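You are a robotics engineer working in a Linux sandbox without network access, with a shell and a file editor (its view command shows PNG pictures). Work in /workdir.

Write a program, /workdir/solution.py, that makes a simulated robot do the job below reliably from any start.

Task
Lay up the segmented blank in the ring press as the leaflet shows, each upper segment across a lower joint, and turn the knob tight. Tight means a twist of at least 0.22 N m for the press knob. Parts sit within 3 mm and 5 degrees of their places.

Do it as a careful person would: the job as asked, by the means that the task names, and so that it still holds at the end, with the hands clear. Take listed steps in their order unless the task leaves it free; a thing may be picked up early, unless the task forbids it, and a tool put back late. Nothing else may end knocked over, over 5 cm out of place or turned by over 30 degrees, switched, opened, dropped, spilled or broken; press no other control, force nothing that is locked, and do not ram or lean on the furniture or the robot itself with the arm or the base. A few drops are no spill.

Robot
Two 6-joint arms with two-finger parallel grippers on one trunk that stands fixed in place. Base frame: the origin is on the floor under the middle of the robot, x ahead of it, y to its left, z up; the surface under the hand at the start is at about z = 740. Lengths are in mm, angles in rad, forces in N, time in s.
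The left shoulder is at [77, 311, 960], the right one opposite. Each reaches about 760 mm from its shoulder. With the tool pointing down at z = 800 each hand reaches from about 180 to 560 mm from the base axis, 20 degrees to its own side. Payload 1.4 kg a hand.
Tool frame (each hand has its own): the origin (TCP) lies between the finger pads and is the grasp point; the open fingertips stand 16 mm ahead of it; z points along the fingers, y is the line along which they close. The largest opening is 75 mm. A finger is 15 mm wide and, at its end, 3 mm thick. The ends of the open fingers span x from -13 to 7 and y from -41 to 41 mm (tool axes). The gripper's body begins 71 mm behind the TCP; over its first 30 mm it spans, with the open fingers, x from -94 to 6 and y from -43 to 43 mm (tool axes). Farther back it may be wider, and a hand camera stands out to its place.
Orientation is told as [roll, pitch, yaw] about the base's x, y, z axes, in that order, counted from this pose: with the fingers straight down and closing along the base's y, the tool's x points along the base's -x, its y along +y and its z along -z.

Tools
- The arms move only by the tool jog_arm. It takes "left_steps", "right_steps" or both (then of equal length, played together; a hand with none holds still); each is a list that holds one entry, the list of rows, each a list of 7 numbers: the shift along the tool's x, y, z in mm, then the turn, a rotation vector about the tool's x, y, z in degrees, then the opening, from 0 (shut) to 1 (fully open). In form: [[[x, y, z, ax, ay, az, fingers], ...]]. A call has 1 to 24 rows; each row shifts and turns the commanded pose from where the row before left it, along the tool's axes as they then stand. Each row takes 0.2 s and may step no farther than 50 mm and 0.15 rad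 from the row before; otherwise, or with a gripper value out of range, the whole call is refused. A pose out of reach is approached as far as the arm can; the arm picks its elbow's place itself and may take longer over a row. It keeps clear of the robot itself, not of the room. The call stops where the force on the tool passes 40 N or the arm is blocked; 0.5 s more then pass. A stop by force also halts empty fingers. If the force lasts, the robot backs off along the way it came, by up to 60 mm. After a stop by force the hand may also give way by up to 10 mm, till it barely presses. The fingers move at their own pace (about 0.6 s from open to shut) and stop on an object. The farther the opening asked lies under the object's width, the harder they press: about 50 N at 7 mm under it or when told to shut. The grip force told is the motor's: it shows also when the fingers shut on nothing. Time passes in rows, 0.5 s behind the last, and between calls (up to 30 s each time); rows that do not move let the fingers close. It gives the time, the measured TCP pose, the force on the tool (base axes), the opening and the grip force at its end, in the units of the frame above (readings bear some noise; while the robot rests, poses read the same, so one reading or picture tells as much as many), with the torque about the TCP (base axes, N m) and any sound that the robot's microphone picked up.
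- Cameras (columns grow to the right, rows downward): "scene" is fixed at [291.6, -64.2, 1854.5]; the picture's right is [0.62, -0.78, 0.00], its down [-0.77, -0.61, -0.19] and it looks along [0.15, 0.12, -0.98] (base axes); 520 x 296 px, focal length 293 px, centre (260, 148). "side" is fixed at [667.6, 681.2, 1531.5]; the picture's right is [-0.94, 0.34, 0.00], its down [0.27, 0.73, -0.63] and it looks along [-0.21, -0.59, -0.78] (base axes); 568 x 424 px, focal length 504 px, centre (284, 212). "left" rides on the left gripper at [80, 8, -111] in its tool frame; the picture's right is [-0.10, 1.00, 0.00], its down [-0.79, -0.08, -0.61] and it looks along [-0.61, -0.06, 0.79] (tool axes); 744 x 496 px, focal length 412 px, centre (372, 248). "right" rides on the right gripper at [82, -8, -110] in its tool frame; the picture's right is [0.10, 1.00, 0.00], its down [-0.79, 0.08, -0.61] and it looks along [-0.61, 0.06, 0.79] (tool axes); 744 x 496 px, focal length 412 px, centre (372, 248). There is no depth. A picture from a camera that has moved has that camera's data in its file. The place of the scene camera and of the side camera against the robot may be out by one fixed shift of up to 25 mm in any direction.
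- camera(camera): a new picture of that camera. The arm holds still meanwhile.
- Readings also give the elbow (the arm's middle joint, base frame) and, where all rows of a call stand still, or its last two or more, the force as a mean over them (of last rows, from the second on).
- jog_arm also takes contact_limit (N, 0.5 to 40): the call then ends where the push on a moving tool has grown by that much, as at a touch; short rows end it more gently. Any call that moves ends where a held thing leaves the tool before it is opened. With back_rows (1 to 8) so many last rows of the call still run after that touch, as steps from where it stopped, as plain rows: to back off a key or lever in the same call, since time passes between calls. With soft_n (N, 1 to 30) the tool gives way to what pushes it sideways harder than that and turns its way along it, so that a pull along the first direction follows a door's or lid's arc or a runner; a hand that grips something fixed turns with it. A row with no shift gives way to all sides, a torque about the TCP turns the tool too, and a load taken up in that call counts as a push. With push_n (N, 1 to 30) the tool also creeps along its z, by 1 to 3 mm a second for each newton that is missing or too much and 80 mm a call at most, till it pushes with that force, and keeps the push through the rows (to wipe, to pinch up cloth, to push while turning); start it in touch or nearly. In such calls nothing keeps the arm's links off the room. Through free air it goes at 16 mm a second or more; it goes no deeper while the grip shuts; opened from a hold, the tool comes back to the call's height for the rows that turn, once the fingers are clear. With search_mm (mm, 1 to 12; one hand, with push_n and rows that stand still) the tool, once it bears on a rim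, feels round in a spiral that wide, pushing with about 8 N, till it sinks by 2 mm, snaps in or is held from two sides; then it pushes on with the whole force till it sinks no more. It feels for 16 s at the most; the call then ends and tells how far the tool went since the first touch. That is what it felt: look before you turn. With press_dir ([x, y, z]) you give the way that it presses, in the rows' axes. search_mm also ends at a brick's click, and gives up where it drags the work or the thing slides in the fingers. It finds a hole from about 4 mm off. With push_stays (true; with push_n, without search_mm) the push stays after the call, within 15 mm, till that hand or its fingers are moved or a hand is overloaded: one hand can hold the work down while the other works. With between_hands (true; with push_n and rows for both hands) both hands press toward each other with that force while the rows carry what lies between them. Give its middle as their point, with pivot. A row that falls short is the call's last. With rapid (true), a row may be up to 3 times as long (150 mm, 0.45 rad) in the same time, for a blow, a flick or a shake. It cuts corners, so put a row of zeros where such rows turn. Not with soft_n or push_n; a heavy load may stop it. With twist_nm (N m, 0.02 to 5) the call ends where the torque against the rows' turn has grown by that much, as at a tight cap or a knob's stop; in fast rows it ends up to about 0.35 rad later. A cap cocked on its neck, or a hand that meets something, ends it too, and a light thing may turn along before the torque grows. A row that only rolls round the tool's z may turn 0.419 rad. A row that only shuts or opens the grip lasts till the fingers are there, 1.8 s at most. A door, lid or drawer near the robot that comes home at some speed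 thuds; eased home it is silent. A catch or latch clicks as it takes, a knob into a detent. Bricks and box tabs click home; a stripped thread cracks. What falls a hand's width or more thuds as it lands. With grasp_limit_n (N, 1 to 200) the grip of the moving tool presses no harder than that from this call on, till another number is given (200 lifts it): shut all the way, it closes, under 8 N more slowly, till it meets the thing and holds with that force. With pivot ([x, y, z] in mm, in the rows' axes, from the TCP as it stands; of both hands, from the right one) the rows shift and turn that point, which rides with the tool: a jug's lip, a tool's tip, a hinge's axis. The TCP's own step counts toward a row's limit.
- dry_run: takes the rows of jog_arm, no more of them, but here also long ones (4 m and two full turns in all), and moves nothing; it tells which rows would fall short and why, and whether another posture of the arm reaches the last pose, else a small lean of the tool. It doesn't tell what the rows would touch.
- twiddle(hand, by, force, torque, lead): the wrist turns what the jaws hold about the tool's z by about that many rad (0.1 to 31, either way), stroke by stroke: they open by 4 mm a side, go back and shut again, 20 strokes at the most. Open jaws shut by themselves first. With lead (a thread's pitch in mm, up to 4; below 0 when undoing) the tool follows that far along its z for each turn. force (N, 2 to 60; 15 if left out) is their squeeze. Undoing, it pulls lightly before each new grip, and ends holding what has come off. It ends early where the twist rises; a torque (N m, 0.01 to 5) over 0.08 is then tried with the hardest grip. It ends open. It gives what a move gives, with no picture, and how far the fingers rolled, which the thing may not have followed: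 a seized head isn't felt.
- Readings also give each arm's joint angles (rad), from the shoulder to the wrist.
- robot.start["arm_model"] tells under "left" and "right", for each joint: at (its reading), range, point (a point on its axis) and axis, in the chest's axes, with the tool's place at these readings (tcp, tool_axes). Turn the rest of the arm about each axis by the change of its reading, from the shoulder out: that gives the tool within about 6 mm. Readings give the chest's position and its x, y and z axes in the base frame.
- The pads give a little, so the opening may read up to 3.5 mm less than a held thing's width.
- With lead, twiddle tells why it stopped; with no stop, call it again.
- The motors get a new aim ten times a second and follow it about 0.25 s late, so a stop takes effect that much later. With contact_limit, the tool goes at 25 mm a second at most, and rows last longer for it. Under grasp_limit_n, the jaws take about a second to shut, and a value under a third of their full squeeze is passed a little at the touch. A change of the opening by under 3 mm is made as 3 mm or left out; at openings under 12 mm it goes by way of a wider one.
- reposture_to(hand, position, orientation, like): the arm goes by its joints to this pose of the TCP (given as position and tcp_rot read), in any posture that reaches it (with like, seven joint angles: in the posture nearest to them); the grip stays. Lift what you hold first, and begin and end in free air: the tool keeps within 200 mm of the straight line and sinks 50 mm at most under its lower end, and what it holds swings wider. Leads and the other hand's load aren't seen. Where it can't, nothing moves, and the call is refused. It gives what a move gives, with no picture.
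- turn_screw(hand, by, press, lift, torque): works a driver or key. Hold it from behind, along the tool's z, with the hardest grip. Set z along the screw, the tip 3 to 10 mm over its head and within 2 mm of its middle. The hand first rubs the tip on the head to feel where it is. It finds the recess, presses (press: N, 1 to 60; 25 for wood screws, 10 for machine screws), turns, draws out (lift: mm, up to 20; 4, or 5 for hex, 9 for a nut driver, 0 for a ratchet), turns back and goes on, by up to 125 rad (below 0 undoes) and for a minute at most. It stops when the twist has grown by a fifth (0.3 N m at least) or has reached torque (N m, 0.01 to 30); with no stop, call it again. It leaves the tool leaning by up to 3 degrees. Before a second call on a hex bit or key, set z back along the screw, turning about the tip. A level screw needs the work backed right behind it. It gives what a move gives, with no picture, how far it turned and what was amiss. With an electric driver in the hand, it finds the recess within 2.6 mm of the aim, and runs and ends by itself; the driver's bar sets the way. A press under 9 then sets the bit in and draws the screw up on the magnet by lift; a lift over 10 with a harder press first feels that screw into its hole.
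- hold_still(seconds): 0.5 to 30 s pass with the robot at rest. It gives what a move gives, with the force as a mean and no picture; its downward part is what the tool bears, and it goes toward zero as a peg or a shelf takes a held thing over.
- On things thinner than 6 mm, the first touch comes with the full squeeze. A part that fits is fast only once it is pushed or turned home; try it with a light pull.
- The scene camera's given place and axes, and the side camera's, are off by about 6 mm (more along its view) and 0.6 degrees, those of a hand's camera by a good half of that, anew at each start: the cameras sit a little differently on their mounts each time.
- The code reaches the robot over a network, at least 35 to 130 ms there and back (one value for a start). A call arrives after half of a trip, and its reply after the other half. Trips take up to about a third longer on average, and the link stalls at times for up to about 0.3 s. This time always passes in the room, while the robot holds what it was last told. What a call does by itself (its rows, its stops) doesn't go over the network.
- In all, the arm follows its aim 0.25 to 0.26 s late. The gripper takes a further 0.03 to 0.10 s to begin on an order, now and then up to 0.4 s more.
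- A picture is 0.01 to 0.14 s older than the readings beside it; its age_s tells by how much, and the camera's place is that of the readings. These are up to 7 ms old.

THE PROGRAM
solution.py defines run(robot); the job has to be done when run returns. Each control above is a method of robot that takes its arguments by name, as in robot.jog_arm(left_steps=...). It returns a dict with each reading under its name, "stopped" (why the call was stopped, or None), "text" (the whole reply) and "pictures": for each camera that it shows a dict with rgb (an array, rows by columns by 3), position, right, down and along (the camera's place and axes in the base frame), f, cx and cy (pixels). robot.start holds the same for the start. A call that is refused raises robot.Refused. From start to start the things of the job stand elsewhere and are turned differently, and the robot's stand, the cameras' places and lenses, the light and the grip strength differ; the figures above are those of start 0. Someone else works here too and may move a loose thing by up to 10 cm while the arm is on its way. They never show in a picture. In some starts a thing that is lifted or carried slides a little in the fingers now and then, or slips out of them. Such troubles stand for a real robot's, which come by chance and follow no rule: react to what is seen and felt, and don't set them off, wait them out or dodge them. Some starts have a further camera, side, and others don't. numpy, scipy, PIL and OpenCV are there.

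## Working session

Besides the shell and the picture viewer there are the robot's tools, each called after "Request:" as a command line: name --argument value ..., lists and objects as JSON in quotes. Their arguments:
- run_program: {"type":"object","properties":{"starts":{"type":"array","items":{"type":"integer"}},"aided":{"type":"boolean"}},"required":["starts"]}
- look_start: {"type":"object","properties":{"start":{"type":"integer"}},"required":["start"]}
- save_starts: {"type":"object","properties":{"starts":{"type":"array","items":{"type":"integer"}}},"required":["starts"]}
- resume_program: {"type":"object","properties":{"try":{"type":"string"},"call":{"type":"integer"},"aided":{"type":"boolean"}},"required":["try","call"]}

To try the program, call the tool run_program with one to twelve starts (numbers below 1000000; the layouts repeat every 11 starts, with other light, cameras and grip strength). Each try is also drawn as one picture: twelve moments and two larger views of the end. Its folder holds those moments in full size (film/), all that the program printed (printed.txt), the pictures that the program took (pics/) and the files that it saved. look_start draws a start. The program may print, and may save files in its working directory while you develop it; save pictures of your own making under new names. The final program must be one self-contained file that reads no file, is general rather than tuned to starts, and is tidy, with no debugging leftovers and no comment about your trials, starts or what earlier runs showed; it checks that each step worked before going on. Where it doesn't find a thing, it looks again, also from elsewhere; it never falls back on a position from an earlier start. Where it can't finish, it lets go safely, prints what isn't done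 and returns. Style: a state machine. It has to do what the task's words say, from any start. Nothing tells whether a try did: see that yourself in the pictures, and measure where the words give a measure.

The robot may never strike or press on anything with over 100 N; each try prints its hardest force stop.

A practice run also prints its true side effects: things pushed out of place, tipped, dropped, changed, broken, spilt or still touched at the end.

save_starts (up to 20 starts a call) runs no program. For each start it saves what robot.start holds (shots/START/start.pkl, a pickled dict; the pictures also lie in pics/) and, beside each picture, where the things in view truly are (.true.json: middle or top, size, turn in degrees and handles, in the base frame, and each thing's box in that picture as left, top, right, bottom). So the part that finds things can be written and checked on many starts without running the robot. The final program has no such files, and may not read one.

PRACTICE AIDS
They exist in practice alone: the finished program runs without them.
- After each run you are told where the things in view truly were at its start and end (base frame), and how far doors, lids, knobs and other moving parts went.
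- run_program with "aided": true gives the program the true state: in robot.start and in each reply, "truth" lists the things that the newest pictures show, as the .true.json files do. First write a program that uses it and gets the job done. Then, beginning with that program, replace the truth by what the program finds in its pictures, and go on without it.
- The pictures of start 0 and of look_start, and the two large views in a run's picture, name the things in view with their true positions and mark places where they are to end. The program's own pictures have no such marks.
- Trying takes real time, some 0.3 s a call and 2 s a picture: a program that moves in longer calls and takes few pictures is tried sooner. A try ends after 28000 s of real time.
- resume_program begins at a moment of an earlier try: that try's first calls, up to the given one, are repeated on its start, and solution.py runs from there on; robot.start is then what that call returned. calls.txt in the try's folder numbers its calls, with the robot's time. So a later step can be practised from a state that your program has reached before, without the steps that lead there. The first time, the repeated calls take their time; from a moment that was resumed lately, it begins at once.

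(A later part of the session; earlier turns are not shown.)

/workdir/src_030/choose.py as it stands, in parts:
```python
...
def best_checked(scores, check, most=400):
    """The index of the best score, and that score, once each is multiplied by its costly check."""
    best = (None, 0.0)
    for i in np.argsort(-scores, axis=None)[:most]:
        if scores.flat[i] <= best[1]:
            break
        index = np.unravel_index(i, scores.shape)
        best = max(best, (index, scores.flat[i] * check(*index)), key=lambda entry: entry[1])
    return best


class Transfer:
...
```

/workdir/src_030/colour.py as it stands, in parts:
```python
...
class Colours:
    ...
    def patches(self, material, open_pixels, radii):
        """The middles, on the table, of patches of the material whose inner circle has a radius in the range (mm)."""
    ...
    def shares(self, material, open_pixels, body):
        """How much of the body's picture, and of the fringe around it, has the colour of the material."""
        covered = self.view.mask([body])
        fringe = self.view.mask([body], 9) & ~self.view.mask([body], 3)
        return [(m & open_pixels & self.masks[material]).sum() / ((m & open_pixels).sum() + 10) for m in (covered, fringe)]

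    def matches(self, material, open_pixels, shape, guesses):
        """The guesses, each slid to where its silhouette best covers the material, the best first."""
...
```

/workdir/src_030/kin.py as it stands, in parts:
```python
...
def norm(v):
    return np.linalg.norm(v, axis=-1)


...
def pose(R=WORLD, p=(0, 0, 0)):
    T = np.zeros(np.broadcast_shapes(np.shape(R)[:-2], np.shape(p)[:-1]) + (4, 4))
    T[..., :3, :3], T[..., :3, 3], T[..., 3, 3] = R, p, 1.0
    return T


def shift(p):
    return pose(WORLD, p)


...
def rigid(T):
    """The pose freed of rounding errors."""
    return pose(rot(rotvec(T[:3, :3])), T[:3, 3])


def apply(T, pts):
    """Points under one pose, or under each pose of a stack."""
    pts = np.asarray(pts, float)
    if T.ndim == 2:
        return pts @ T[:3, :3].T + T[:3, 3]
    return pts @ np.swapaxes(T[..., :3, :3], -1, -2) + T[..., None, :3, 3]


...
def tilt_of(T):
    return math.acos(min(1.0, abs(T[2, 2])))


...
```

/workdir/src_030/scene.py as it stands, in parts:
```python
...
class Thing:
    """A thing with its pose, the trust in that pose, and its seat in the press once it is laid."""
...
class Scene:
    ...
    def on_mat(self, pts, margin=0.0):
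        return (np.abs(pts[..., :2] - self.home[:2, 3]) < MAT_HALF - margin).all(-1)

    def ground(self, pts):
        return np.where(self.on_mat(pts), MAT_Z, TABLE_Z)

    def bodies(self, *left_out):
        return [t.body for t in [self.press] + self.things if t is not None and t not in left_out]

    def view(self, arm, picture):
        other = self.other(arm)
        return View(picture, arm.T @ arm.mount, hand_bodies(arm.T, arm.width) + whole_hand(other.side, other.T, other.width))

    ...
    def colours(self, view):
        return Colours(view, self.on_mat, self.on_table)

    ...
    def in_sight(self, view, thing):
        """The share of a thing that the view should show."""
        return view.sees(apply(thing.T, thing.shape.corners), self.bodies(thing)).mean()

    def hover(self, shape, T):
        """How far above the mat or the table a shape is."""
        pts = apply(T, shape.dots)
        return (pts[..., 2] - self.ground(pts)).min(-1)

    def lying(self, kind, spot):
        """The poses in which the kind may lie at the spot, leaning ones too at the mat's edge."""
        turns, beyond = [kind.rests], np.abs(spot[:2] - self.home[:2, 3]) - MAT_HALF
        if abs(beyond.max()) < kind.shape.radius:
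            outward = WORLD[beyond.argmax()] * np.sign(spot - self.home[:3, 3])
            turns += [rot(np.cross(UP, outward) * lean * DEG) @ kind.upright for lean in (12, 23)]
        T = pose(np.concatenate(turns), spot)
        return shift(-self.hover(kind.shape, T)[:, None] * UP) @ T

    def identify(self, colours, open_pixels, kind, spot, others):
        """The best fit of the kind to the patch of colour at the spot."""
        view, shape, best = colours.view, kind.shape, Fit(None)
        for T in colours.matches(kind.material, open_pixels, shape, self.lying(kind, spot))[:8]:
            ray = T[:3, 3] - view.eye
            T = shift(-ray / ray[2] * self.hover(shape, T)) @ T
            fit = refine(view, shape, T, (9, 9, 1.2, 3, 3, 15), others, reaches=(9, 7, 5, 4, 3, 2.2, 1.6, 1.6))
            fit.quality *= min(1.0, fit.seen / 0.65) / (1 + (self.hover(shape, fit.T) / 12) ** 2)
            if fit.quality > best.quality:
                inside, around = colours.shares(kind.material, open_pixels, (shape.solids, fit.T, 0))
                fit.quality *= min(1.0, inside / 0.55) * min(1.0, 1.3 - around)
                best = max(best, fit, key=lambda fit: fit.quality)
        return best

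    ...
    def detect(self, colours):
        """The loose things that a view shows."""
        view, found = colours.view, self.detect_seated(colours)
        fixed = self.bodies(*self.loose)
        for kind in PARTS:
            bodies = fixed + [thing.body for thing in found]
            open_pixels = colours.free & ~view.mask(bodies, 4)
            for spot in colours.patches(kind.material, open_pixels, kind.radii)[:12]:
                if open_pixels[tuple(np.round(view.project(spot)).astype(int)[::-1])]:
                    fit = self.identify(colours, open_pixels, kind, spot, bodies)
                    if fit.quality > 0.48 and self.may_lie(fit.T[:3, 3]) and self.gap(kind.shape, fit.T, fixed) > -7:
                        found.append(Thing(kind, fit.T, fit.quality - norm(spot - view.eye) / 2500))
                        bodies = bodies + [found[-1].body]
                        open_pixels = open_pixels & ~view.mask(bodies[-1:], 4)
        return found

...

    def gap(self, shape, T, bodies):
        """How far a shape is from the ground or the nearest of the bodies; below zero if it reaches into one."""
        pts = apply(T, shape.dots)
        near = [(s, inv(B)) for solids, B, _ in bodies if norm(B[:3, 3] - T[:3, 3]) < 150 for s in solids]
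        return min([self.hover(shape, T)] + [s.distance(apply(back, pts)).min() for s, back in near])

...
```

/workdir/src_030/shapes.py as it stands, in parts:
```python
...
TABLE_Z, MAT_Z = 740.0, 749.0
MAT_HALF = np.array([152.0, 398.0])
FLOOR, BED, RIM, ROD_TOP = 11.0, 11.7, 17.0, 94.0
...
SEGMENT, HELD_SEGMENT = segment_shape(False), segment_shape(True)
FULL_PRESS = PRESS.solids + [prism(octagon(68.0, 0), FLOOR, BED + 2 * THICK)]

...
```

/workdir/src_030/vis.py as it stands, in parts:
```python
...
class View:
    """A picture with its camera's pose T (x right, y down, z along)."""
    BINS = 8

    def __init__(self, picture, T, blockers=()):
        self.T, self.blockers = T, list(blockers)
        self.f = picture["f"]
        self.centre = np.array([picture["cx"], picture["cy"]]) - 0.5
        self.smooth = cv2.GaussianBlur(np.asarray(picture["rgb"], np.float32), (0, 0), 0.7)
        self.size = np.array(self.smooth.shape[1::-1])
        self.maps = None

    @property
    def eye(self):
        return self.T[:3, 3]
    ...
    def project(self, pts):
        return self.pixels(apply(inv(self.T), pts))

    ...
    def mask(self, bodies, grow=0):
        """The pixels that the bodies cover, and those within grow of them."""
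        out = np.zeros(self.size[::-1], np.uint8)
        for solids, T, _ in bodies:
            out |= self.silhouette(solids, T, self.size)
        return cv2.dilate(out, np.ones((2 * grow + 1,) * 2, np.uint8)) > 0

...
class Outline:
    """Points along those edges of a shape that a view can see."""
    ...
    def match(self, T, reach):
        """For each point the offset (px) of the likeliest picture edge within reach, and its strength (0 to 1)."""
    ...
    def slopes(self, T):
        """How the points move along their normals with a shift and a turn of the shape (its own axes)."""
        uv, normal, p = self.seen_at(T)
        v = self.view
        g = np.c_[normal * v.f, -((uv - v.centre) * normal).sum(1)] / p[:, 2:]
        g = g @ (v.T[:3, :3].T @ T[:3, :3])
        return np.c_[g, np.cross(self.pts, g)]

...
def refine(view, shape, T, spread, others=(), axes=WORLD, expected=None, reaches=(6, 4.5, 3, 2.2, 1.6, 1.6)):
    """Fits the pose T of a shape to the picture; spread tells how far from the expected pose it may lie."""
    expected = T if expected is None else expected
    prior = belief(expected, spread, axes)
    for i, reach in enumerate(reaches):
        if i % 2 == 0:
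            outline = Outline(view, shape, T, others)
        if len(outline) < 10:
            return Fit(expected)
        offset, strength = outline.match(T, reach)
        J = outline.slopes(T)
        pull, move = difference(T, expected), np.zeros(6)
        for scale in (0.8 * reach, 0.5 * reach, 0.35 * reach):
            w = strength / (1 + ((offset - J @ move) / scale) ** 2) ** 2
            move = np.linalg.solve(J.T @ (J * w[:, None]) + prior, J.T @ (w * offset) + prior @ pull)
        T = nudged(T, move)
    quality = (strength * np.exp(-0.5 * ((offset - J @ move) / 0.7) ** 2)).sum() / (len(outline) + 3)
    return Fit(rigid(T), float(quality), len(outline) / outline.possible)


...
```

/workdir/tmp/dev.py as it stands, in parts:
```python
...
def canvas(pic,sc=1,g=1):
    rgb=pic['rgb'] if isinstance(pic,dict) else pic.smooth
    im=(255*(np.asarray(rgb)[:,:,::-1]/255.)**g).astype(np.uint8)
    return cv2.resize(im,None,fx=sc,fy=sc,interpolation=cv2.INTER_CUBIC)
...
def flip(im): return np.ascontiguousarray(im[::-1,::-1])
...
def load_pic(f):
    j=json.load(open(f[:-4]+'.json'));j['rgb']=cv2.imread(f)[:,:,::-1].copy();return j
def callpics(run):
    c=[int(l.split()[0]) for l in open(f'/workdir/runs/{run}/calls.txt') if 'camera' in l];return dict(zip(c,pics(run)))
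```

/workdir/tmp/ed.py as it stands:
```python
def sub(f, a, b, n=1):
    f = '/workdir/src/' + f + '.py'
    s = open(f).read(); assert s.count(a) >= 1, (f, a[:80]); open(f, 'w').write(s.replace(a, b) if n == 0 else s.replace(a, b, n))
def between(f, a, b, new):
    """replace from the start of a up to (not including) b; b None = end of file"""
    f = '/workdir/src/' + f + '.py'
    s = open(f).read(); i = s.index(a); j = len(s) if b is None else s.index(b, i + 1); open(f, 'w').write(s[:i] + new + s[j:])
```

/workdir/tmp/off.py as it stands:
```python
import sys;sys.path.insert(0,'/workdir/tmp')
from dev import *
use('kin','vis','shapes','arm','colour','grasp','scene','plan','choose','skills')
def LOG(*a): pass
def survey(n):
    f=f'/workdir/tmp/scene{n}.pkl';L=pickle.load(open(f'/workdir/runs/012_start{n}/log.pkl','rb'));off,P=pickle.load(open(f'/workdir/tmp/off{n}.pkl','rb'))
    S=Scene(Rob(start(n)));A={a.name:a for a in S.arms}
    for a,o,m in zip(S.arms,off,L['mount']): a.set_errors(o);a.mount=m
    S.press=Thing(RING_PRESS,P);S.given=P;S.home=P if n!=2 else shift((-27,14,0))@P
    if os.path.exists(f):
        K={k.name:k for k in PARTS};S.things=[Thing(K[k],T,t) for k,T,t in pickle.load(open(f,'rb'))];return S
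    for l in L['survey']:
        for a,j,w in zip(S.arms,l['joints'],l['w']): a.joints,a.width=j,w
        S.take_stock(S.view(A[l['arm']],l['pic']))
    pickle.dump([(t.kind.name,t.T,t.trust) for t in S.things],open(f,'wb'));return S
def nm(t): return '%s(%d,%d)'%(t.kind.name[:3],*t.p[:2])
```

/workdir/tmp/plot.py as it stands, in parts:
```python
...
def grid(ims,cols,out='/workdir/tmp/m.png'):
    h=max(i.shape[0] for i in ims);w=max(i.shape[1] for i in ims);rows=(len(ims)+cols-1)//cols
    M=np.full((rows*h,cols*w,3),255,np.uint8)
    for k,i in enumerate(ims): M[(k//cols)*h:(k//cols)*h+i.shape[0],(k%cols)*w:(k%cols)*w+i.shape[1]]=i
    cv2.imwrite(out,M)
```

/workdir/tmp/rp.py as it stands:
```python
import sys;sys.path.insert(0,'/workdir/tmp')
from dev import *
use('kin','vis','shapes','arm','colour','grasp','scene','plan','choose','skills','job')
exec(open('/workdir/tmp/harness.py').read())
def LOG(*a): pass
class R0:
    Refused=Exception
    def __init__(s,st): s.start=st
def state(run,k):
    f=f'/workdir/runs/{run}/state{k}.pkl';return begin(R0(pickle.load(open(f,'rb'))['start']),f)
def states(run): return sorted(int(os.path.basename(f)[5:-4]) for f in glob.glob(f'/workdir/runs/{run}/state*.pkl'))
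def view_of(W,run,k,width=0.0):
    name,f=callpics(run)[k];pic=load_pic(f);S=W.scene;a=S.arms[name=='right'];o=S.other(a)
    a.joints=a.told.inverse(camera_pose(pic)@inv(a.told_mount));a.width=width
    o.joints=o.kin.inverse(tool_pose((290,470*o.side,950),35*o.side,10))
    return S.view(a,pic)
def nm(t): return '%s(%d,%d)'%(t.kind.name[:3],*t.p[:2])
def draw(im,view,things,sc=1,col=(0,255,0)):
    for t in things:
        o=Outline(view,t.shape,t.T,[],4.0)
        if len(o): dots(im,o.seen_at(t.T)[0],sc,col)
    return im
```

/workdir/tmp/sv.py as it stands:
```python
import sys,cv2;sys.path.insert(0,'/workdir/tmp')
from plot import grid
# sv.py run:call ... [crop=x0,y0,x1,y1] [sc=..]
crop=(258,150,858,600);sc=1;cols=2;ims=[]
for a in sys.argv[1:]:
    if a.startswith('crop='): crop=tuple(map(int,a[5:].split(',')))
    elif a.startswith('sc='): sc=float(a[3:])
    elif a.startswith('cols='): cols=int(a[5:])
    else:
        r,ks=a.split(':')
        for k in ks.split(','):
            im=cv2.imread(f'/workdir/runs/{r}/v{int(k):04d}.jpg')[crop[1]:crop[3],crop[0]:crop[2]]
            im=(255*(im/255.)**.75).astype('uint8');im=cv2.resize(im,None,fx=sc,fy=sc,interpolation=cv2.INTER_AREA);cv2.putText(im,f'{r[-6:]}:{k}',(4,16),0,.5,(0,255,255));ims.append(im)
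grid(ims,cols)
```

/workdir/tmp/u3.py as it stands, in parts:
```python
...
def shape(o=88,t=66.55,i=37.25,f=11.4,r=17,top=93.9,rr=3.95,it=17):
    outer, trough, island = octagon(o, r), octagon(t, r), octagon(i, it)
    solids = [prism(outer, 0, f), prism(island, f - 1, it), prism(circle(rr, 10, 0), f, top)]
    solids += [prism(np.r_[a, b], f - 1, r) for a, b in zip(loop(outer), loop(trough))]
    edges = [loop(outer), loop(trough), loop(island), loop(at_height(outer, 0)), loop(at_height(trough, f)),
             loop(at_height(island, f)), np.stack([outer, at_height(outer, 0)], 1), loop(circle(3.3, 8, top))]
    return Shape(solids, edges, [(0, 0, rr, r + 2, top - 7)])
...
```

View /workdir/tmp/m.png

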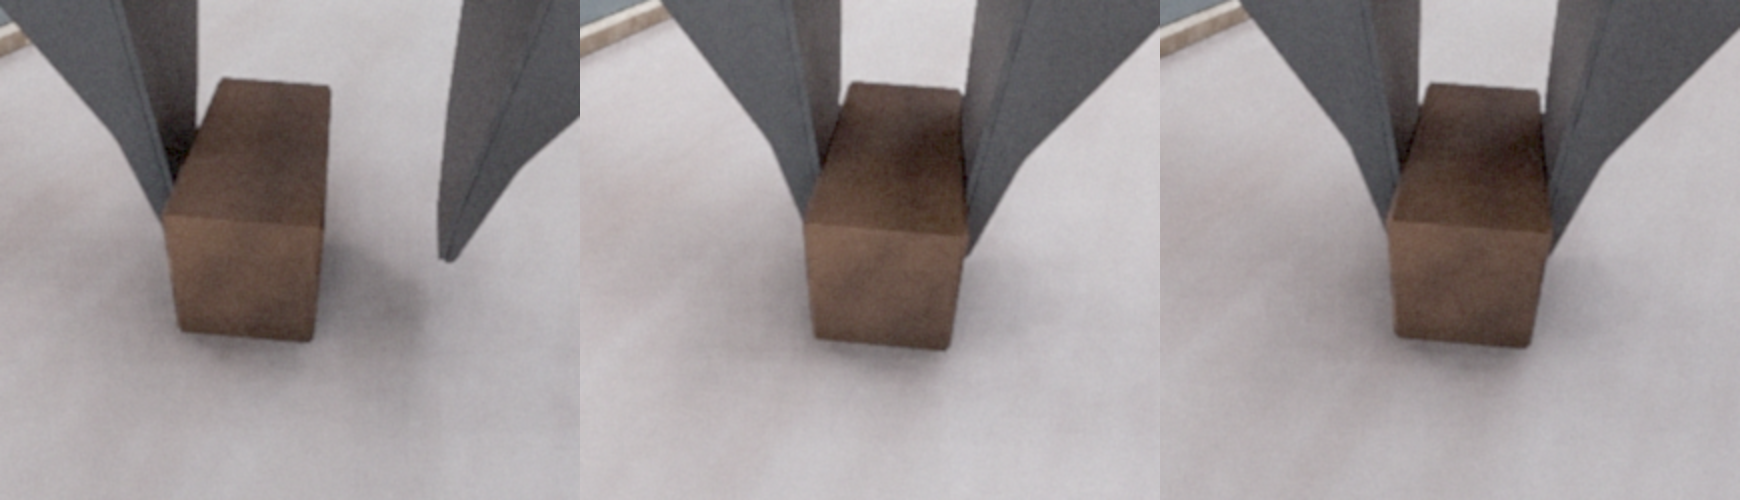

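```bash
cd /workdir
show(){ awk -v a=$2 -v b=$3 '{n=substr($1,2)+0; if(n>=a&&n<=b) print}' runs/021_start$1/log.txt | grep -E "$4" | grep -v "state " | cut -c1-130; }; show 24 1118 1136 "pick|refit|width|held|grasp|TROU"; grep -n "pick pla" runs/021_start*/log.txt | cut -c1-100; show 24 1188 1760 "TROU|PLATE|LAID pl|KNOB|pick" | head -30; python3 tmp/sv.py 021_start24:1130,1135 crop=258,250,858,744
```

```text
[1121 1684s] pick pla [ 721. -172.  750.] right 19 17
[1124 1690s] refit q0.53 s0.51 d[-5.1  1.8 -4.6  0.5  0.2  7.6]
[1126 1692s] refit q0.58 s0.64 d[ 0.5 -1.   0.1  0.2 -0.1 -2.4]
[1129 1698s] at grasp [ 0.3  0.3  0.4 -0.  -0.2  0. ]
[1130 1699s] width 33.80
[1132 1701s] held q0.59 s0.92 d[-1.9  0.4  0.6  0.4  0.3 -0.7]
[1135 1706s] held q0.31 s0.89 d[  3.   -0.1 -13.4   0.   -1.5  -0.3]
[1135 1706s] TROUBLE the plate is not in the hand as it should be
runs/021_start23/log.txt:905:[801 1286s] pick pla [ 668. -335.  749.] right 7 17
runs/021_start24/log.txt:1436:[1121 1684s] pick pla [ 721. -172.  750.] right 19 17
runs/021_start24/log.txt:1941:[1444 2154s] pick pla [631. -38. 749.] right 9 17
runs/021_start25/log.txt:729:[708 1106s] pick pla [ 678. -178.  749.] right 8 17
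runs/021_start28/log.txt:683:[633 1024s] pick pla [ 720. -316.  748.] right 239 17
runs/021_start29/log.txt:624:[589 976s] pick pla [ 702. -397.  750.] right 9 17
runs/021_start32/log.txt:994:[915 1420s] pick pla [ 665. -275.  749.] right 8 17
[1188 1787s] pick map [469. 150. 793.] left 6 10
[1228 1833s] pick map [542. 120. 793.] left 5 9
[1264 1883s] pick pad [440. 122. 800.] left 15 14
[1309 1951s] pick map [510.  50. 795.] left 16 12
[1336 1986s] TROUBLE the press is not where it was
[1352 2021s] pick pad [442. 120. 792.] left 15 None
[1368 2050s] pick map [497. -58. 759.] left 17 12
[1400 2089s] pick pad [342. 163. 751.] left 14 14
[1444 2154s] pick pla [631. -38. 749.] right 9 17
[1477 2194s] PLATE [ -0.3   0.5 -16.7   0.4   0.3   0.1]
[1479 2197s] PLATE [0.3 0.9 3.1 0.5 0.2 0.1]
[1481 2199s] PLATE [ 0.7  0.8  2.6 -0.1  0.1  0.3]
[1484 2203s] LAID plate [ 0.6  1.   1.6 -0.8  0.1 -0.9]
[1484 2203s] pick kno [670. 387. 750.] left 8 18
[1503 2234s] KNOB [-1.9  1.5  2.1  0.  -1.2  0.6]
[1505 2240s] KNOB [ -0.6   3.4   2.   -1.2  -1.6 -58.9]
[1507 2242s] KNOB [ -0.8   3.8   2.1  -1.2  -1.3 -58.9]
[1524 2274s] KNOB [-2.1  1.   3.   0.5  0.7 -0.9]
[1526 2279s] KNOB [ -1.2   3.4   2.3  -0.5  -0.6 -60. ]
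[1528 2281s] KNOB [ -1.3   3.6   2.4  -0.8  -0.6 -59.7]
[1553 2318s] KNOB [-1.9  1.9  2.9  0.6 -0.4 -0.6]
[1555 2322s] KNOB [ -0.6   4.    2.2  -1.1  -0.9 -59.6]
[1557 2325s] KNOB [ -0.7   3.9   2.2  -1.4  -0.7 -59.3]
[1566 2347s] KNOB [ 1.2 -3.3  3.2 -0.2 -1.3 -0.5]
[1568 2352s] KNOB [  0.1  -8.5   0.4  -1.4  -2.2 -61.1]
[1570 2354s] KNOB [ -0.6  -7.4   3.2  -1.3  -1.8 -61.2]
[1580 2377s] KNOB [ 2.4 -2.2  3.3 -0.5 -0.2 -0.4]
[1582 2382s] KNOB [  0.6  -7.3   3.2  -1.2  -1.2 -60.6]
[1584 2384s] KNOB [  0.8  -7.5   9.6  -1.3  -1.2 -60.8]
[1585 2386s] TROUBLE the knob does not take the thread[ WARN:0@0.007] global loadsave.cpp:275 findDecoder imread_('/workdir/runs/021_start24/v1130.jpg'): can't open/read file: check file path/integrity
Traceback (most recent call last):
  File "/workdir/tmp/sv.py", line 12, in <module>
    im=cv2.imread(f'/workdir/runs/{r}/v{int(k):04d}.jpg')[crop[1]:crop[3],crop[0]:crop[2]]
       ~~~~~~~~~~~~~~~~~~~~~~~~~~~~~~~~~~~~~~~~~~~~~~~~~~^^^^^^^^^^^^^^^^^^^^^^^^^^^^^^^^^
TypeError: 'NoneType' object is not subscriptable
```

```bash
cd /workdir/tmp && cat w1.py; grep -nE "pad|RAKE|TROUBLE" ../runs/021_start30/log.txt | sed -n 1,22p | cut -c1-140; cat u8.py
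```

```text
from rp import *
run='021_start30';W=state(run,146);S=W.scene;cp=callpics(run)
t=[t for t in S.things if t.kind is PADAUK and t.p[0]>720][0]
print('belief',t.p,t.T[:3,:3].round(2).tolist(),S.home[:3,3])
print([x for x in truth(8) if x['centre'][0]>735 and 'padauk' in x['name']][:1])
rng=np.random.default_rng(0);ims=[]
for k in (151,193,202,637,965):
    k=min(cp,key=lambda c:abs(c-k));v=view_of(W,run,k);C=S.colours(v);op=~v.mask(v.blockers,6)
    m=(C.masks['padauk']&op).astype(np.uint8);n,lab,st,cen=cv2.connectedComponentsWithStats(m);i=1+st[1:,4].argmax()
    spot=v.on_plane(cen[i],757);poses=C.matches('padauk',op,SEGMENT,pose(SEGMENT_ASKEW,spot))[:40]
    f=search(v,SEGMENT,[shift(unit(T[:3,3]-v.eye)*d)@T for T in poses for d in (-10,0,10)],9,(10,10,10,12,12,12),keep=20)
    f=refine(v,SEGMENT,f.T,(10,10,10,12,12,12));print(k,round(f.quality,2),f.T[:3,3],f.T[:3,:3].T.round(2).tolist(),S.hover(SEGMENT,f.T))
    im=canvas(load_pic(cp[k][1]),1,.8);draw(im,v,[Thing(PADAUK,f.T)]);draw(im,v,[t],col=(255,0,0));ims.append(flip(im)[170:496,90:654])
grid(ims,3)
78:[146 278s] RAKE pad [ 742. -110.  755.] 22 right [  0. -50.] 63
80:[151 294s] TROUBLE the padauk segment is not where it was
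87:[157 305s] RAKE pla [ 724. -379.  749.] 0 right [-45. -45.] 58
127:[189 381s] RAKE pad [ 736. -112.  757.] 25 right [-12. -30.] 58
129:[193 393s] TROUBLE the padauk segment is not where it was
136:[199 405s] RAKE pad [ 742. -110.  757.] 25 right [-20. -48.] 58
138:[202 412s] TROUBLE the padauk segment is not where it was
145:[208 424s] RAKE pad [749. -98. 756.] 10 right [-29. -71.] 58
147:[212 434s] TROUBLE the padauk segment is not where it was
540:[546 953s] pick pad [ 537. -408.  760.] right 5 14
560:[568 987s] TROUBLE the right arm stopped: stopped in row 3 (right hand): the held thing left the tool; the commanded pose is now the mea
567:[576 1009s] SEARCH ['padauk segment']
571:[578 1015s] SEARCH ['padauk segment']
576:[581 1022s] SEARCH ['padauk segment']
580:[585 1030s] SEARCH ['padauk segment']
584:[589 1037s] SEARCH ['padauk segment']
674:[632 1110s] RAKE pad [725. -94. 768.] 83 right [-31. -76.] 58
676:[637 1124s] TROUBLE the padauk segment is not where it was
683:[648 1150s] SEARCH ['padauk segment']
687:[650 1154s] SEARCH ['padauk segment']
692:[653 1163s] SEARCH ['padauk segment', 'knob']
696:[656 1168s] SEARCH ['padauk segment', 'knob']
from off import *
import off
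for n in map(int,sys.argv[1:]):
    f=f'/workdir/tmp/scene{n}.pkl'
    if os.path.exists(f): os.remove(f)
    seen=[];old=Scene.detect
    def det(s,c):
        r=old(s,c);seen.extend((t.kind.name,t.p.copy(),t.trust+norm(t.p-c.view.eye)/2500) for t in r);return r
    Scene.detect=det;t0=time.time();S=survey(n);Scene.detect=old
    T=truth(n);pt=[t for t in T if t['name']=='ring press'][0];o=S.home[:2,3]-pt['centre'][:2]
    def d(k,p): return min([norm(p[:2]-o-t['centre'][:2]) for t in T if t['name']==k] or [0])
    good=[q for k,p,q in seen if 'segment' in k and d(k,p)<14];bad=[(k[:3],p[:2].round(),round(q,2)) for k,p,q in seen if 'segment' in k and d(k,p)>=14]
    print(n,'%.0fs'%(time.time()-t0),[k.name for k in S.missing()],'err',np.round(sorted([d(t.kind.name,t.p) for t in S.things])[-3:],1),'q',np.round(np.percentile(good,[0,10,50]),2),'PK',[round(q,2) for k,p,q in seen if 'segment' not in k],'bad',bad,[nm(t) for t in S.things if not t.upright])
```

```bash
cd /workdir/tmp && cat > p40.py <<'E'
from ed import *
# ---- vis: stereo
sub('vis','''    """A picture with its camera's pose T (x right, y down, z along)."""''','''    """A picture with its camera's pose T (x right, y down, z along); fits take in its companion views too."""''')
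sub('vis','''        self.maps = None

    @property
    def eye(self):''','''        self.maps, self.companions = None, []

    def move(self, motion):
        self.T, self.blockers = motion @ self.T, [(solids, motion @ T, grow) for solids, T, grow in self.blockers]

    @property
    def eye(self):''')
between('vis','''        if i % 2 == 0:
            outline = Outline''','''        pull, move =''','''        if i % 2 == 0:
            outlines = [o for o in (Outline(v, shape, T, others) for v in (view, *view.companions)) if len(o) > 3]
        if sum(map(len, outlines)) < 10:
            return Fit(expected)
        offset, strength = np.concatenate([o.match(T, reach) for o in outlines], 1)
        J = np.concatenate([o.slopes(T) for o in outlines])
''')
sub('vis','''.sum() / (len(outline) + 3)
    return Fit(rigid(T), float(quality), len(outline) / outline.possible)''','''.sum() / (len(offset) + 3)
    return Fit(rigid(T), float(quality), len(offset) / sum(o.possible for o in outlines))''')
# ---- scene: uncertain mat edge
between('scene','    def ground(self, pts):','    def bodies(','''    def ground(self, pts, margin=0.0):
        return np.where(self.on_mat(pts, margin), MAT_Z, TABLE_Z)

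''')
between('scene','    def hover(self, shape, T):','    def lying(','''    def hover(self, shape, T, margin=0.0):
        """How far above the mat or the table a shape is."""
        pts = apply(T, shape.dots)
        return (pts[..., 2] - self.ground(pts, margin)).min(-1)

    def grounding(self, shape, T):
        """How likely (0 to 1) the shape rests on the ground in that pose, wherever exactly the mat's edge runs."""
        miss = max(self.hover(shape, T, -EDGE_DOUBT), -self.hover(shape, T, EDGE_DOUBT), 0.0)
        return 1 / (1 + (miss / 12) ** 2)

''')
between('scene','''            ray = T[:3, 3] - view.eye
            T = shift(-ray''','''        return best

    def detect_seated''','''            ray, hovers = T[:3, 3] - view.eye, [self.hover(shape, T, margin) for margin in (0, EDGE_DOUBT, -EDGE_DOUBT)]
            for hover in hovers[:1] + [h for h in hovers if abs(h - hovers[0]) > 3]:
                fit = refine(view, shape, shift(-ray / ray[2] * hover) @ T, (9, 9, 1.2, 3, 3, 15), others,
                             reaches=(9, 7, 5, 4, 3, 2.2, 1.6, 1.6))
                fit.quality *= min(1.0, fit.seen / 0.65) * self.grounding(shape, fit.T)
                if fit.quality > best.quality:
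                    inside, around = colours.shares(kind.material, open_pixels, (shape.solids, fit.T, 0))
                    fit.quality *= min(1.0, inside / 0.55) * min(1.0, 1.3 - around)
                    best = max(best, fit, key=lambda fit: fit.quality)
''')
sub('shapes','MAT_HALF = np.array([152.0, 398.0])','MAT_HALF, EDGE_DOUBT = np.array([152.0, 398.0]), 8.0')
sub('scene','self.gap(kind.shape, fit.T, fixed) > -7','self.gap(kind.shape, fit.T, fixed, EDGE_DOUBT) > -7')
sub('scene','def gap(self, shape, T, bodies):','def gap(self, shape, T, bodies, margin=0.0):')
sub('scene','return min([self.hover(shape, T)] +','return min([self.hover(shape, T, margin)] +')
E
python3 p40.py && cat > w2.py <<'E'
from rp import *
run='021_start30';W=state(run,146);S=W.scene;cp=callpics(run)
t=[t for t in S.things if t.kind is PADAUK and t.p[0]>720][0];ims=[];print(S.home[:3,3])
for k in sorted(cp):
    if k>215: break
    v=view_of(W,run,k)
    if S.in_sight(v,t)<.6 or norm(t.p-v.eye)>420: continue
    C=S.colours(v);others=S.bodies(t);op=C.free&~v.mask(others,4);t0=time.time()
    sp=[s for s in C.patches('padauk',op,PADAUK.radii) if norm(s-t.p)<50]
    f=S.identify(C,op,PADAUK,sp[0] if sp else t.p,others)
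    if f.T is None: print(k,'none');continue
    print(k,len(sp),'d%.0f q%.2f'%(norm(t.p-v.eye),f.quality),f.T[:3,3],'tilt %.0f'%(tilt_of(f.T)/DEG),f.T[:3,1].round(1),'%.1fs'%(time.time()-t0))
    im=canvas(load_pic(cp[k][1]),1,.8);draw(im,v,[Thing(PADAUK,f.T)]);u,w=v.project(t.p).astype(int);im=np.pad(im,((70,70),(70,70),(0,0)))[w:w+140,u:u+140]
    im=cv2.resize(flip(im),None,fx=2,fy=2);cv2.putText(im,str(k),(4,16),0,.6,(0,255,255),2);ims.append(im)
grid(ims[:18],6)
E
python3 w2.py
```

```text
[577.3 -43.8 749. ]
12 1 d402 q0.51 [743.7 -91.4 757.4] tilt 13 [ 1.   0.1 -0.2] 0.2s
20 1 d386 q0.62 [ 746.5 -104.1  756.8] tilt 8 [-1.   0.   0.1] 0.2s
22 1 d348 q0.54 [ 731.9 -106.6  758.2] tilt 26 [-0.7  0.7  0.3] 0.1s
28 1 d353 q0.45 [ 741.9 -101.2  759.7] tilt 19 [0.2 1.  0. ] 0.2s
44 1 d413 q0.59 [ 742.3 -110.4  754.7] tilt 22 [-0.9 -0.   0.4] 0.1s
84 1 d312 q0.50 [733.  -97.7 757.4] tilt 23 [-0.4 -0.9  0.2] 0.1s
92 1 d376 q0.50 [710.5 -99.5 762. ] tilt 14 [-0.4  0.9  0.1] 0.2s
94 1 d377 q0.51 [708.  -98.9 762.6] tilt 14 [-0.3 -1.   0.1] 0.1s
99 0 d301 q0.44 [726.7 -61.6 757.7] tilt 27 [-0.8 -0.3  0.4] 0.2s
151 1 d125 q0.50 [ 743.6 -113.4  760.6] tilt 87 [ 0.1 -0.   1. ] 0.4s
154 2 d319 q0.46 [ 741.9 -101.6  758. ] tilt 11 [ 0.6 -0.8 -0.1] 0.2s
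179 1 d372 q0.51 [ 736.5 -108.7  757.9] tilt 26 [-0.7  0.7  0.3] 0.2s
193 1 d165 q0.58 [ 743.1 -104.1  761. ] tilt 88 [-0.  -0.1 -1. ] 0.3s
196 2 d271 q0.49 [ 739.  -109.   758.1] tilt 24 [-0.7  0.6  0.3] 0.2s
202 1 d151 q0.64 [ 747.9 -101.1  756.3] tilt 90 [ 0. -0. -1.] 0.3s
205 2 d267 q0.45 [ 735.5 -106.9  757.7] tilt 26 [-0.6  0.7  0.3] 0.2s
212 1 d136 q0.62 [752.1 -97.6 753.6] tilt 87 [ 0.1 -0.  -1. ] 0.2s
215 1 d254 q0.58 [ 724.9 -111.8  762. ] tilt 25 [ 0.6 -0.7 -0.3] 0.2s
```

View /workdir/tmp/m.png

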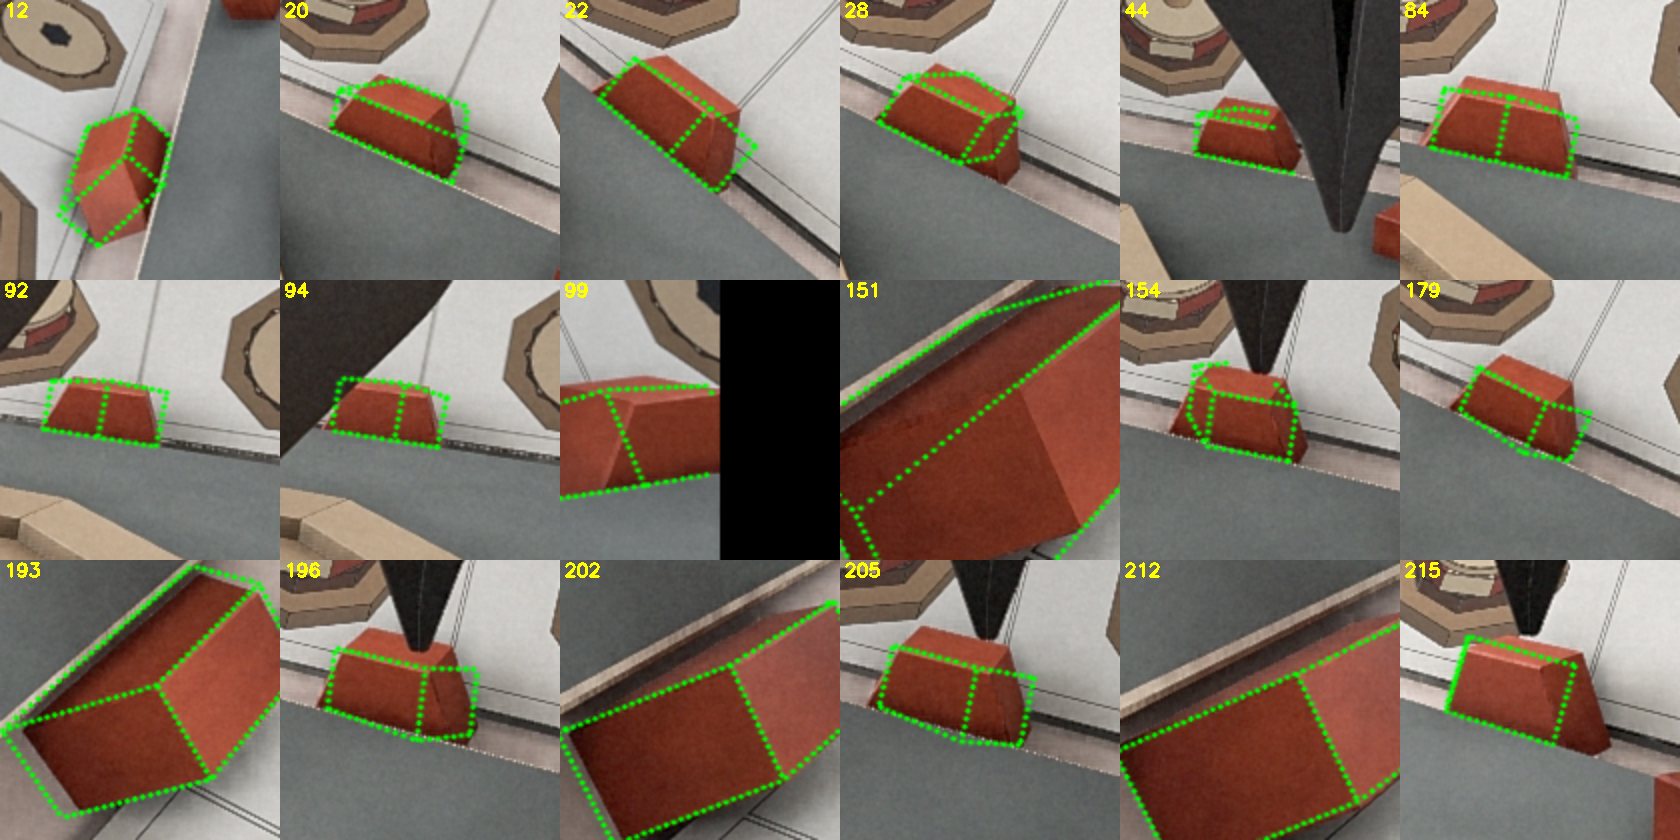

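```bash
cd /workdir/tmp && cat > p41.py <<'E'
from ed import *
sub('scene','''        for T in colours.matches(kind.material, open_pixels, shape, self.lying(kind, spot))[:8]:
''','''        poses = colours.matches(kind.material, open_pixels, shape, self.lying(kind, spot))
        for T in poses[:8] + [T for T in poses[8:] if abs(T[2, 2]) < 0.5][:4 * (not self.on_mat(spot, 25))]:
''')
sub('scene','''(9, 9, 1.2, 3, 3, 15), others,
                             reaches''','''(9, 9, 1.2, 3, 3, 15), others + [self.mat],
                             reaches''')
sub('scene','''    @property
    def loose(self):''','''    @property
    def mat(self):
        """The mat as a body that hides the feet of things behind it."""
        return [MAT], self.home, 0.0

    @property
    def loose(self):''')
sub('shapes','''FULL_PRESS =''','''MAT = box(*(np.outer(MAT_HALF + EDGE_DOUBT / 2, (-1, 1))), (-30, -2))
FULL_PRESS =''')
E
python3 p41.py; python3 w2.py
```

```text
[577.3 -43.8 749. ]
12 1 d402 q0.73 [746.  -95.1 754.2] tilt 88 [ 0. -0. -1.] 0.2s
20 1 d386 q0.81 [747.1 -98.2 754.1] tilt 87 [ 0.1 -0.  -1. ] 0.2s
22 1 d348 q0.48 [ 731.6 -107.4  758.5] tilt 26 [-0.6  0.7  0.3] 0.2s
28 1 d353 q0.81 [747.  -98.2 754.3] tilt 87 [ 0.1  0.  -1. ] 0.2s
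44 1 d413 q0.60 [ 742.3 -110.4  754.7] tilt 22 [-0.9 -0.   0.4] 0.2s
84 1 d312 q0.47 [733.4 -98.  757.3] tilt 23 [-0.4 -0.9  0.2] 0.2s
92 1 d376 q0.50 [710.5 -99.5 762. ] tilt 14 [-0.4  0.9  0.1] 0.2s
94 1 d377 q0.51 [708.  -98.9 762.6] tilt 14 [-0.3 -1.   0.1] 0.2s
99 0 d301 q0.70 [735.6 -81.9 753.5] tilt 89 [ 0.  0. -1.] 0.2s
151 1 d125 q0.48 [ 743.6 -113.4  760.7] tilt 87 [ 0.1 -0.   1. ] 0.5s
154 2 d319 q0.50 [ 736.8 -106.6  763.1] tilt 90 [-0.   0.1 -1. ] 0.2s
179 1 d372 q0.81 [746.9 -99.7 754.1] tilt 87 [ 0.1 -0.  -1. ] 0.2s
193 1 d165 q0.61 [747.8 -98.5 753.6] tilt 89 [ 0. -0. -1.] 0.4s
196 2 d271 q0.52 [ 741.1 -103.7  763.1] tilt 90 [-0.  -0.1 -1. ] 0.2s
202 1 d151 q0.64 [ 747.9 -101.1  756.3] tilt 90 [ 0. -0. -1.] 0.4s
205 2 d267 q0.47 [ 739.4 -103.3  762.9] tilt 89 [-0.   0.1 -1. ] 0.2s
212 1 d136 q0.62 [752.1 -97.6 753.6] tilt 87 [ 0.1 -0.  -1. ] 0.3s
215 1 d254 q0.58 [ 724.9 -111.8  762. ] tilt 25 [ 0.6 -0.7 -0.3] 0.2s
```

View /workdir/tmp/m.png

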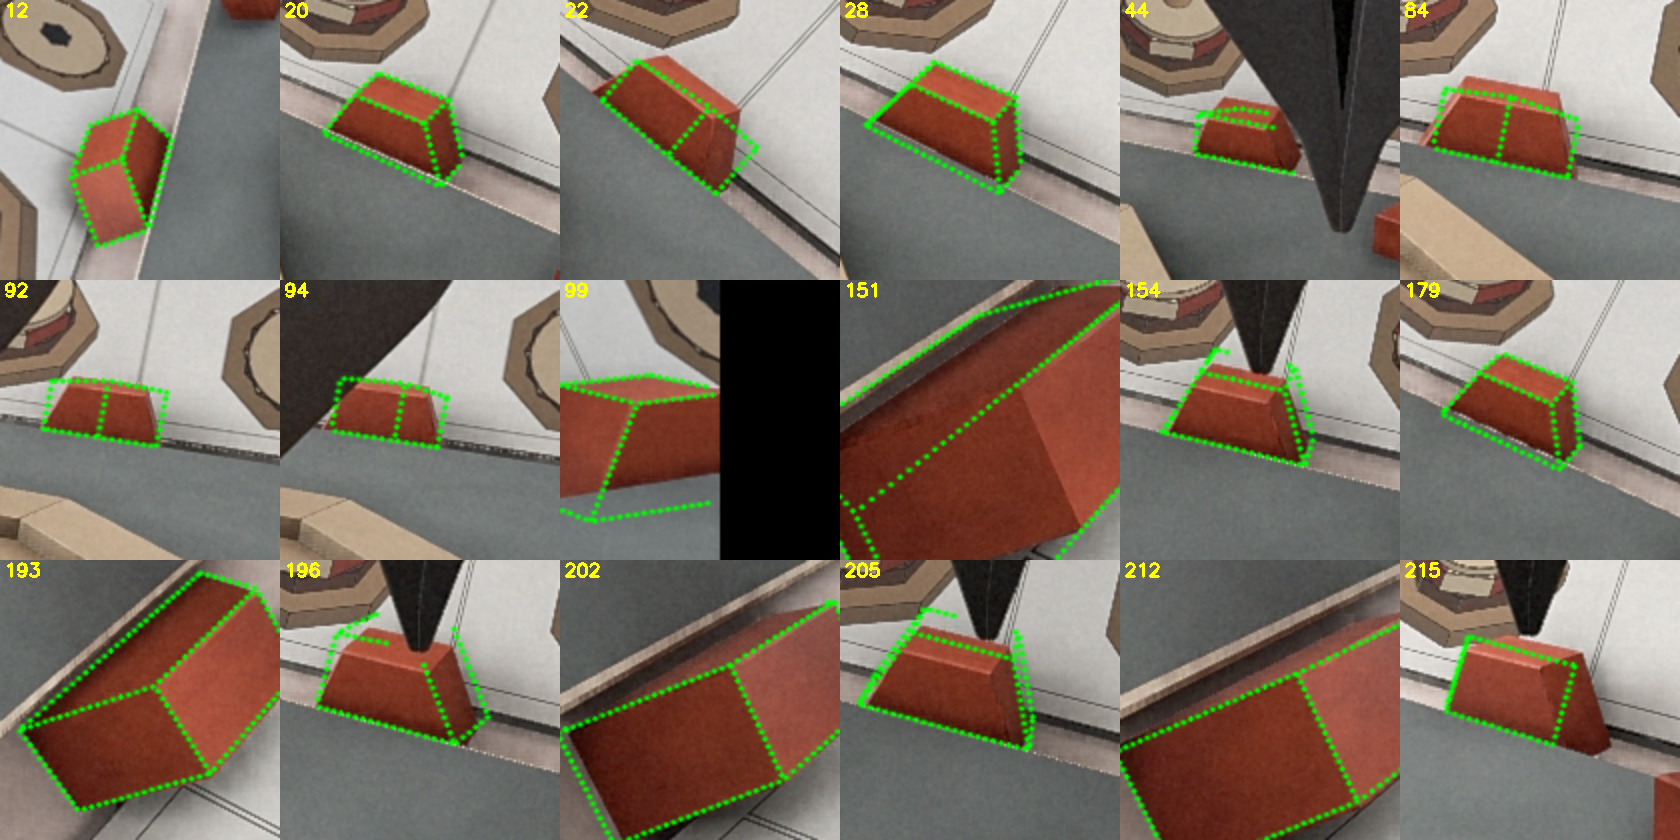

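```bash
cd /workdir/tmp && cat > p42.py <<'E'
from ed import *
between('scene','''        poses = colours.matches(kind.material, open_pixels, shape, self.lying(kind, spot))''','''            ray, hovers =''','''        poses = colours.matches(kind.material, open_pixels, shape, self.lying(kind, spot))
        if not self.on_mat(spot, 25):
            unhidden = open_pixels & (colours.masks[kind.material] | ~view.mask([self.mat]))
            poses[8:] = colours.matches(kind.material, unhidden, shape, pose(kind.rests, spot))
        for T in poses[:8 if self.on_mat(spot, 25) else 12]:
''')
E
python3 p42.py; python3 w2.py
```

```text
[577.3 -43.8 749. ]
12 1 d402 q0.58 [737.8 -73.1 762.6] tilt 88 [-0.  -0.1  1. ] 0.2s
20 1 d386 q0.80 [747.2 -98.2 754. ] tilt 87 [ 0.1 -0.  -1. ] 0.3s
22 1 d348 q0.61 [ 739.4 -102.8  759.4] tilt 5 [-1.   0.1  0.1] 0.2s
28 1 d353 q0.63 [ 742.1 -103.8  760. ] tilt 7 [-1.   0.1  0.1] 0.2s
44 1 d413 q0.60 [ 742.3 -110.4  754.7] tilt 22 [-0.9 -0.   0.4] 0.2s
84 1 d312 q0.49 [745.2 -99.  759.9] tilt 4 [0.2 1.  0.1] 0.2s
92 1 d376 q0.50 [710.5 -99.5 762. ] tilt 14 [-0.4  0.9  0.1] 0.2s
94 1 d377 q0.51 [708.  -98.9 762.6] tilt 14 [-0.3 -1.   0.1] 0.2s
99 0 d301 q0.46 [ 751.2 -101.9  751.6] tilt 4 [ 1.   0.2 -0. ] 0.3s
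151 1 d125 q0.49 [ 743.6 -113.4  760.7] tilt 86 [ 0.1 -0.   1. ] 0.6s
154 2 d319 q0.51 [ 743.3 -103.4  760.5] tilt 4 [ 0.5 -0.9 -0.1] 0.3s
179 1 d372 q0.68 [ 742.8 -104.2  759.5] tilt 6 [-1.   0.   0.1] 0.3s
193 1 d165 q0.61 [747.8 -98.5 753.6] tilt 89 [ 0. -0. -1.] 0.5s
196 2 d271 q0.47 [ 747.7 -104.4  760.4] tilt 4 [ 0.5 -0.9 -0.1] 0.3s
202 1 d151 q0.64 [ 747.9 -101.1  756.3] tilt 90 [ 0. -0. -1.] 0.5s
205 2 d267 q0.59 [ 742.  -105.5  759.3] tilt 6 [-1.   0.1  0.1] 0.2s
212 1 d136 q0.62 [752.1 -97.6 753.6] tilt 87 [ 0.1 -0.  -1. ] 0.4s
215 1 d254 q0.58 [ 724.9 -111.8  762. ] tilt 25 [ 0.6 -0.7 -0.3] 0.3s
```

```bash
cd /workdir/tmp && cat > p43.py <<'E'
from ed import *
between('scene','''        poses = colours.matches(kind.material, open_pixels, shape, self.lying(kind, spot))''','''            ray, hovers =''','''        poses = colours.matches(kind.material, open_pixels, shape, self.lying(kind, spot))[:8]
        if shape is SEGMENT and not self.on_mat(spot, 25):
            unhidden = open_pixels & (colours.masks[kind.material] | ~view.mask([self.mat]))
            for pixels in (open_pixels, unhidden):
                poses += colours.matches(kind.material, pixels, shape, pose(kind.rests[len(kind.upright):], spot))[:3]
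        for T in poses:
''')
sub('scene','''        miss = max(self.hover(shape, T, -EDGE_DOUBT), -self.hover(shape, T, EDGE_DOUBT), 0.0)
''','''        margin = -EDGE_DOUBT if self.on_mat(T[:3, 3], -EDGE_DOUBT) else math.inf
        miss = max(self.hover(shape, T, margin), -self.hover(shape, T, EDGE_DOUBT), 0.0)
''')
E
python3 p43.py; python3 w2.py
```

```text
[577.3 -43.8 749. ]
12 1 d402 q0.73 [745.9 -95.1 754.2] tilt 88 [ 0. -0. -1.] 0.3s
20 1 d386 q0.80 [747.2 -98.2 754. ] tilt 87 [ 0.1 -0.  -1. ] 0.3s
22 1 d348 q0.80 [744.6 -97.9 753.9] tilt 87 [ 0.  0. -1.] 0.3s
28 1 d353 q0.80 [747.2 -98.2 754.1] tilt 87 [ 0.1  0.  -1. ] 0.3s
44 1 d413 q0.60 [ 742.3 -110.4  754.7] tilt 22 [-0.9 -0.   0.4] 0.3s
84 1 d312 q0.47 [733.4 -98.  757.3] tilt 23 [-0.4 -0.9  0.2] 0.3s
92 1 d376 q0.50 [710.5 -99.5 762. ] tilt 14 [-0.4  0.9  0.1] 0.3s
94 1 d377 q0.51 [708.  -98.9 762.6] tilt 14 [-0.3 -1.   0.1] 0.3s
99 0 d301 q0.67 [735.4 -81.6 753.6] tilt 89 [ 0.  0. -1.] 0.4s
151 1 d125 q0.43 [ 751.7 -102.5  752.2] tilt 6 [-1.   0.   0.1] 0.7s
154 2 d319 q0.50 [ 736.1 -108.9  763.6] tilt 89 [-0.   0.1 -1. ] 0.3s
179 1 d372 q0.52 [ 748.5 -102.   754.2] tilt 90 [-0.  0. -1.] 0.3s
193 1 d165 q0.61 [747.8 -98.5 753.6] tilt 89 [ 0. -0. -1.] 0.6s
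196 2 d271 q0.50 [ 753.2 -105.3  759.9] tilt 90 [ 0.4 -0.8  0.4] 0.3s
202 1 d151 q0.63 [ 747.9 -101.1  756.3] tilt 90 [ 0. -0. -1.] 0.6s
205 2 d267 q0.44 [748.2 -97.6 756.5] tilt 10 [ 0.5 -0.9 -0.1] 0.4s
212 1 d136 q0.62 [752.1 -97.6 753.6] tilt 87 [ 0.1 -0.  -1. ] 0.5s
215 1 d254 q0.58 [ 724.9 -111.8  762. ] tilt 25 [ 0.6 -0.7 -0.3] 0.3s
```

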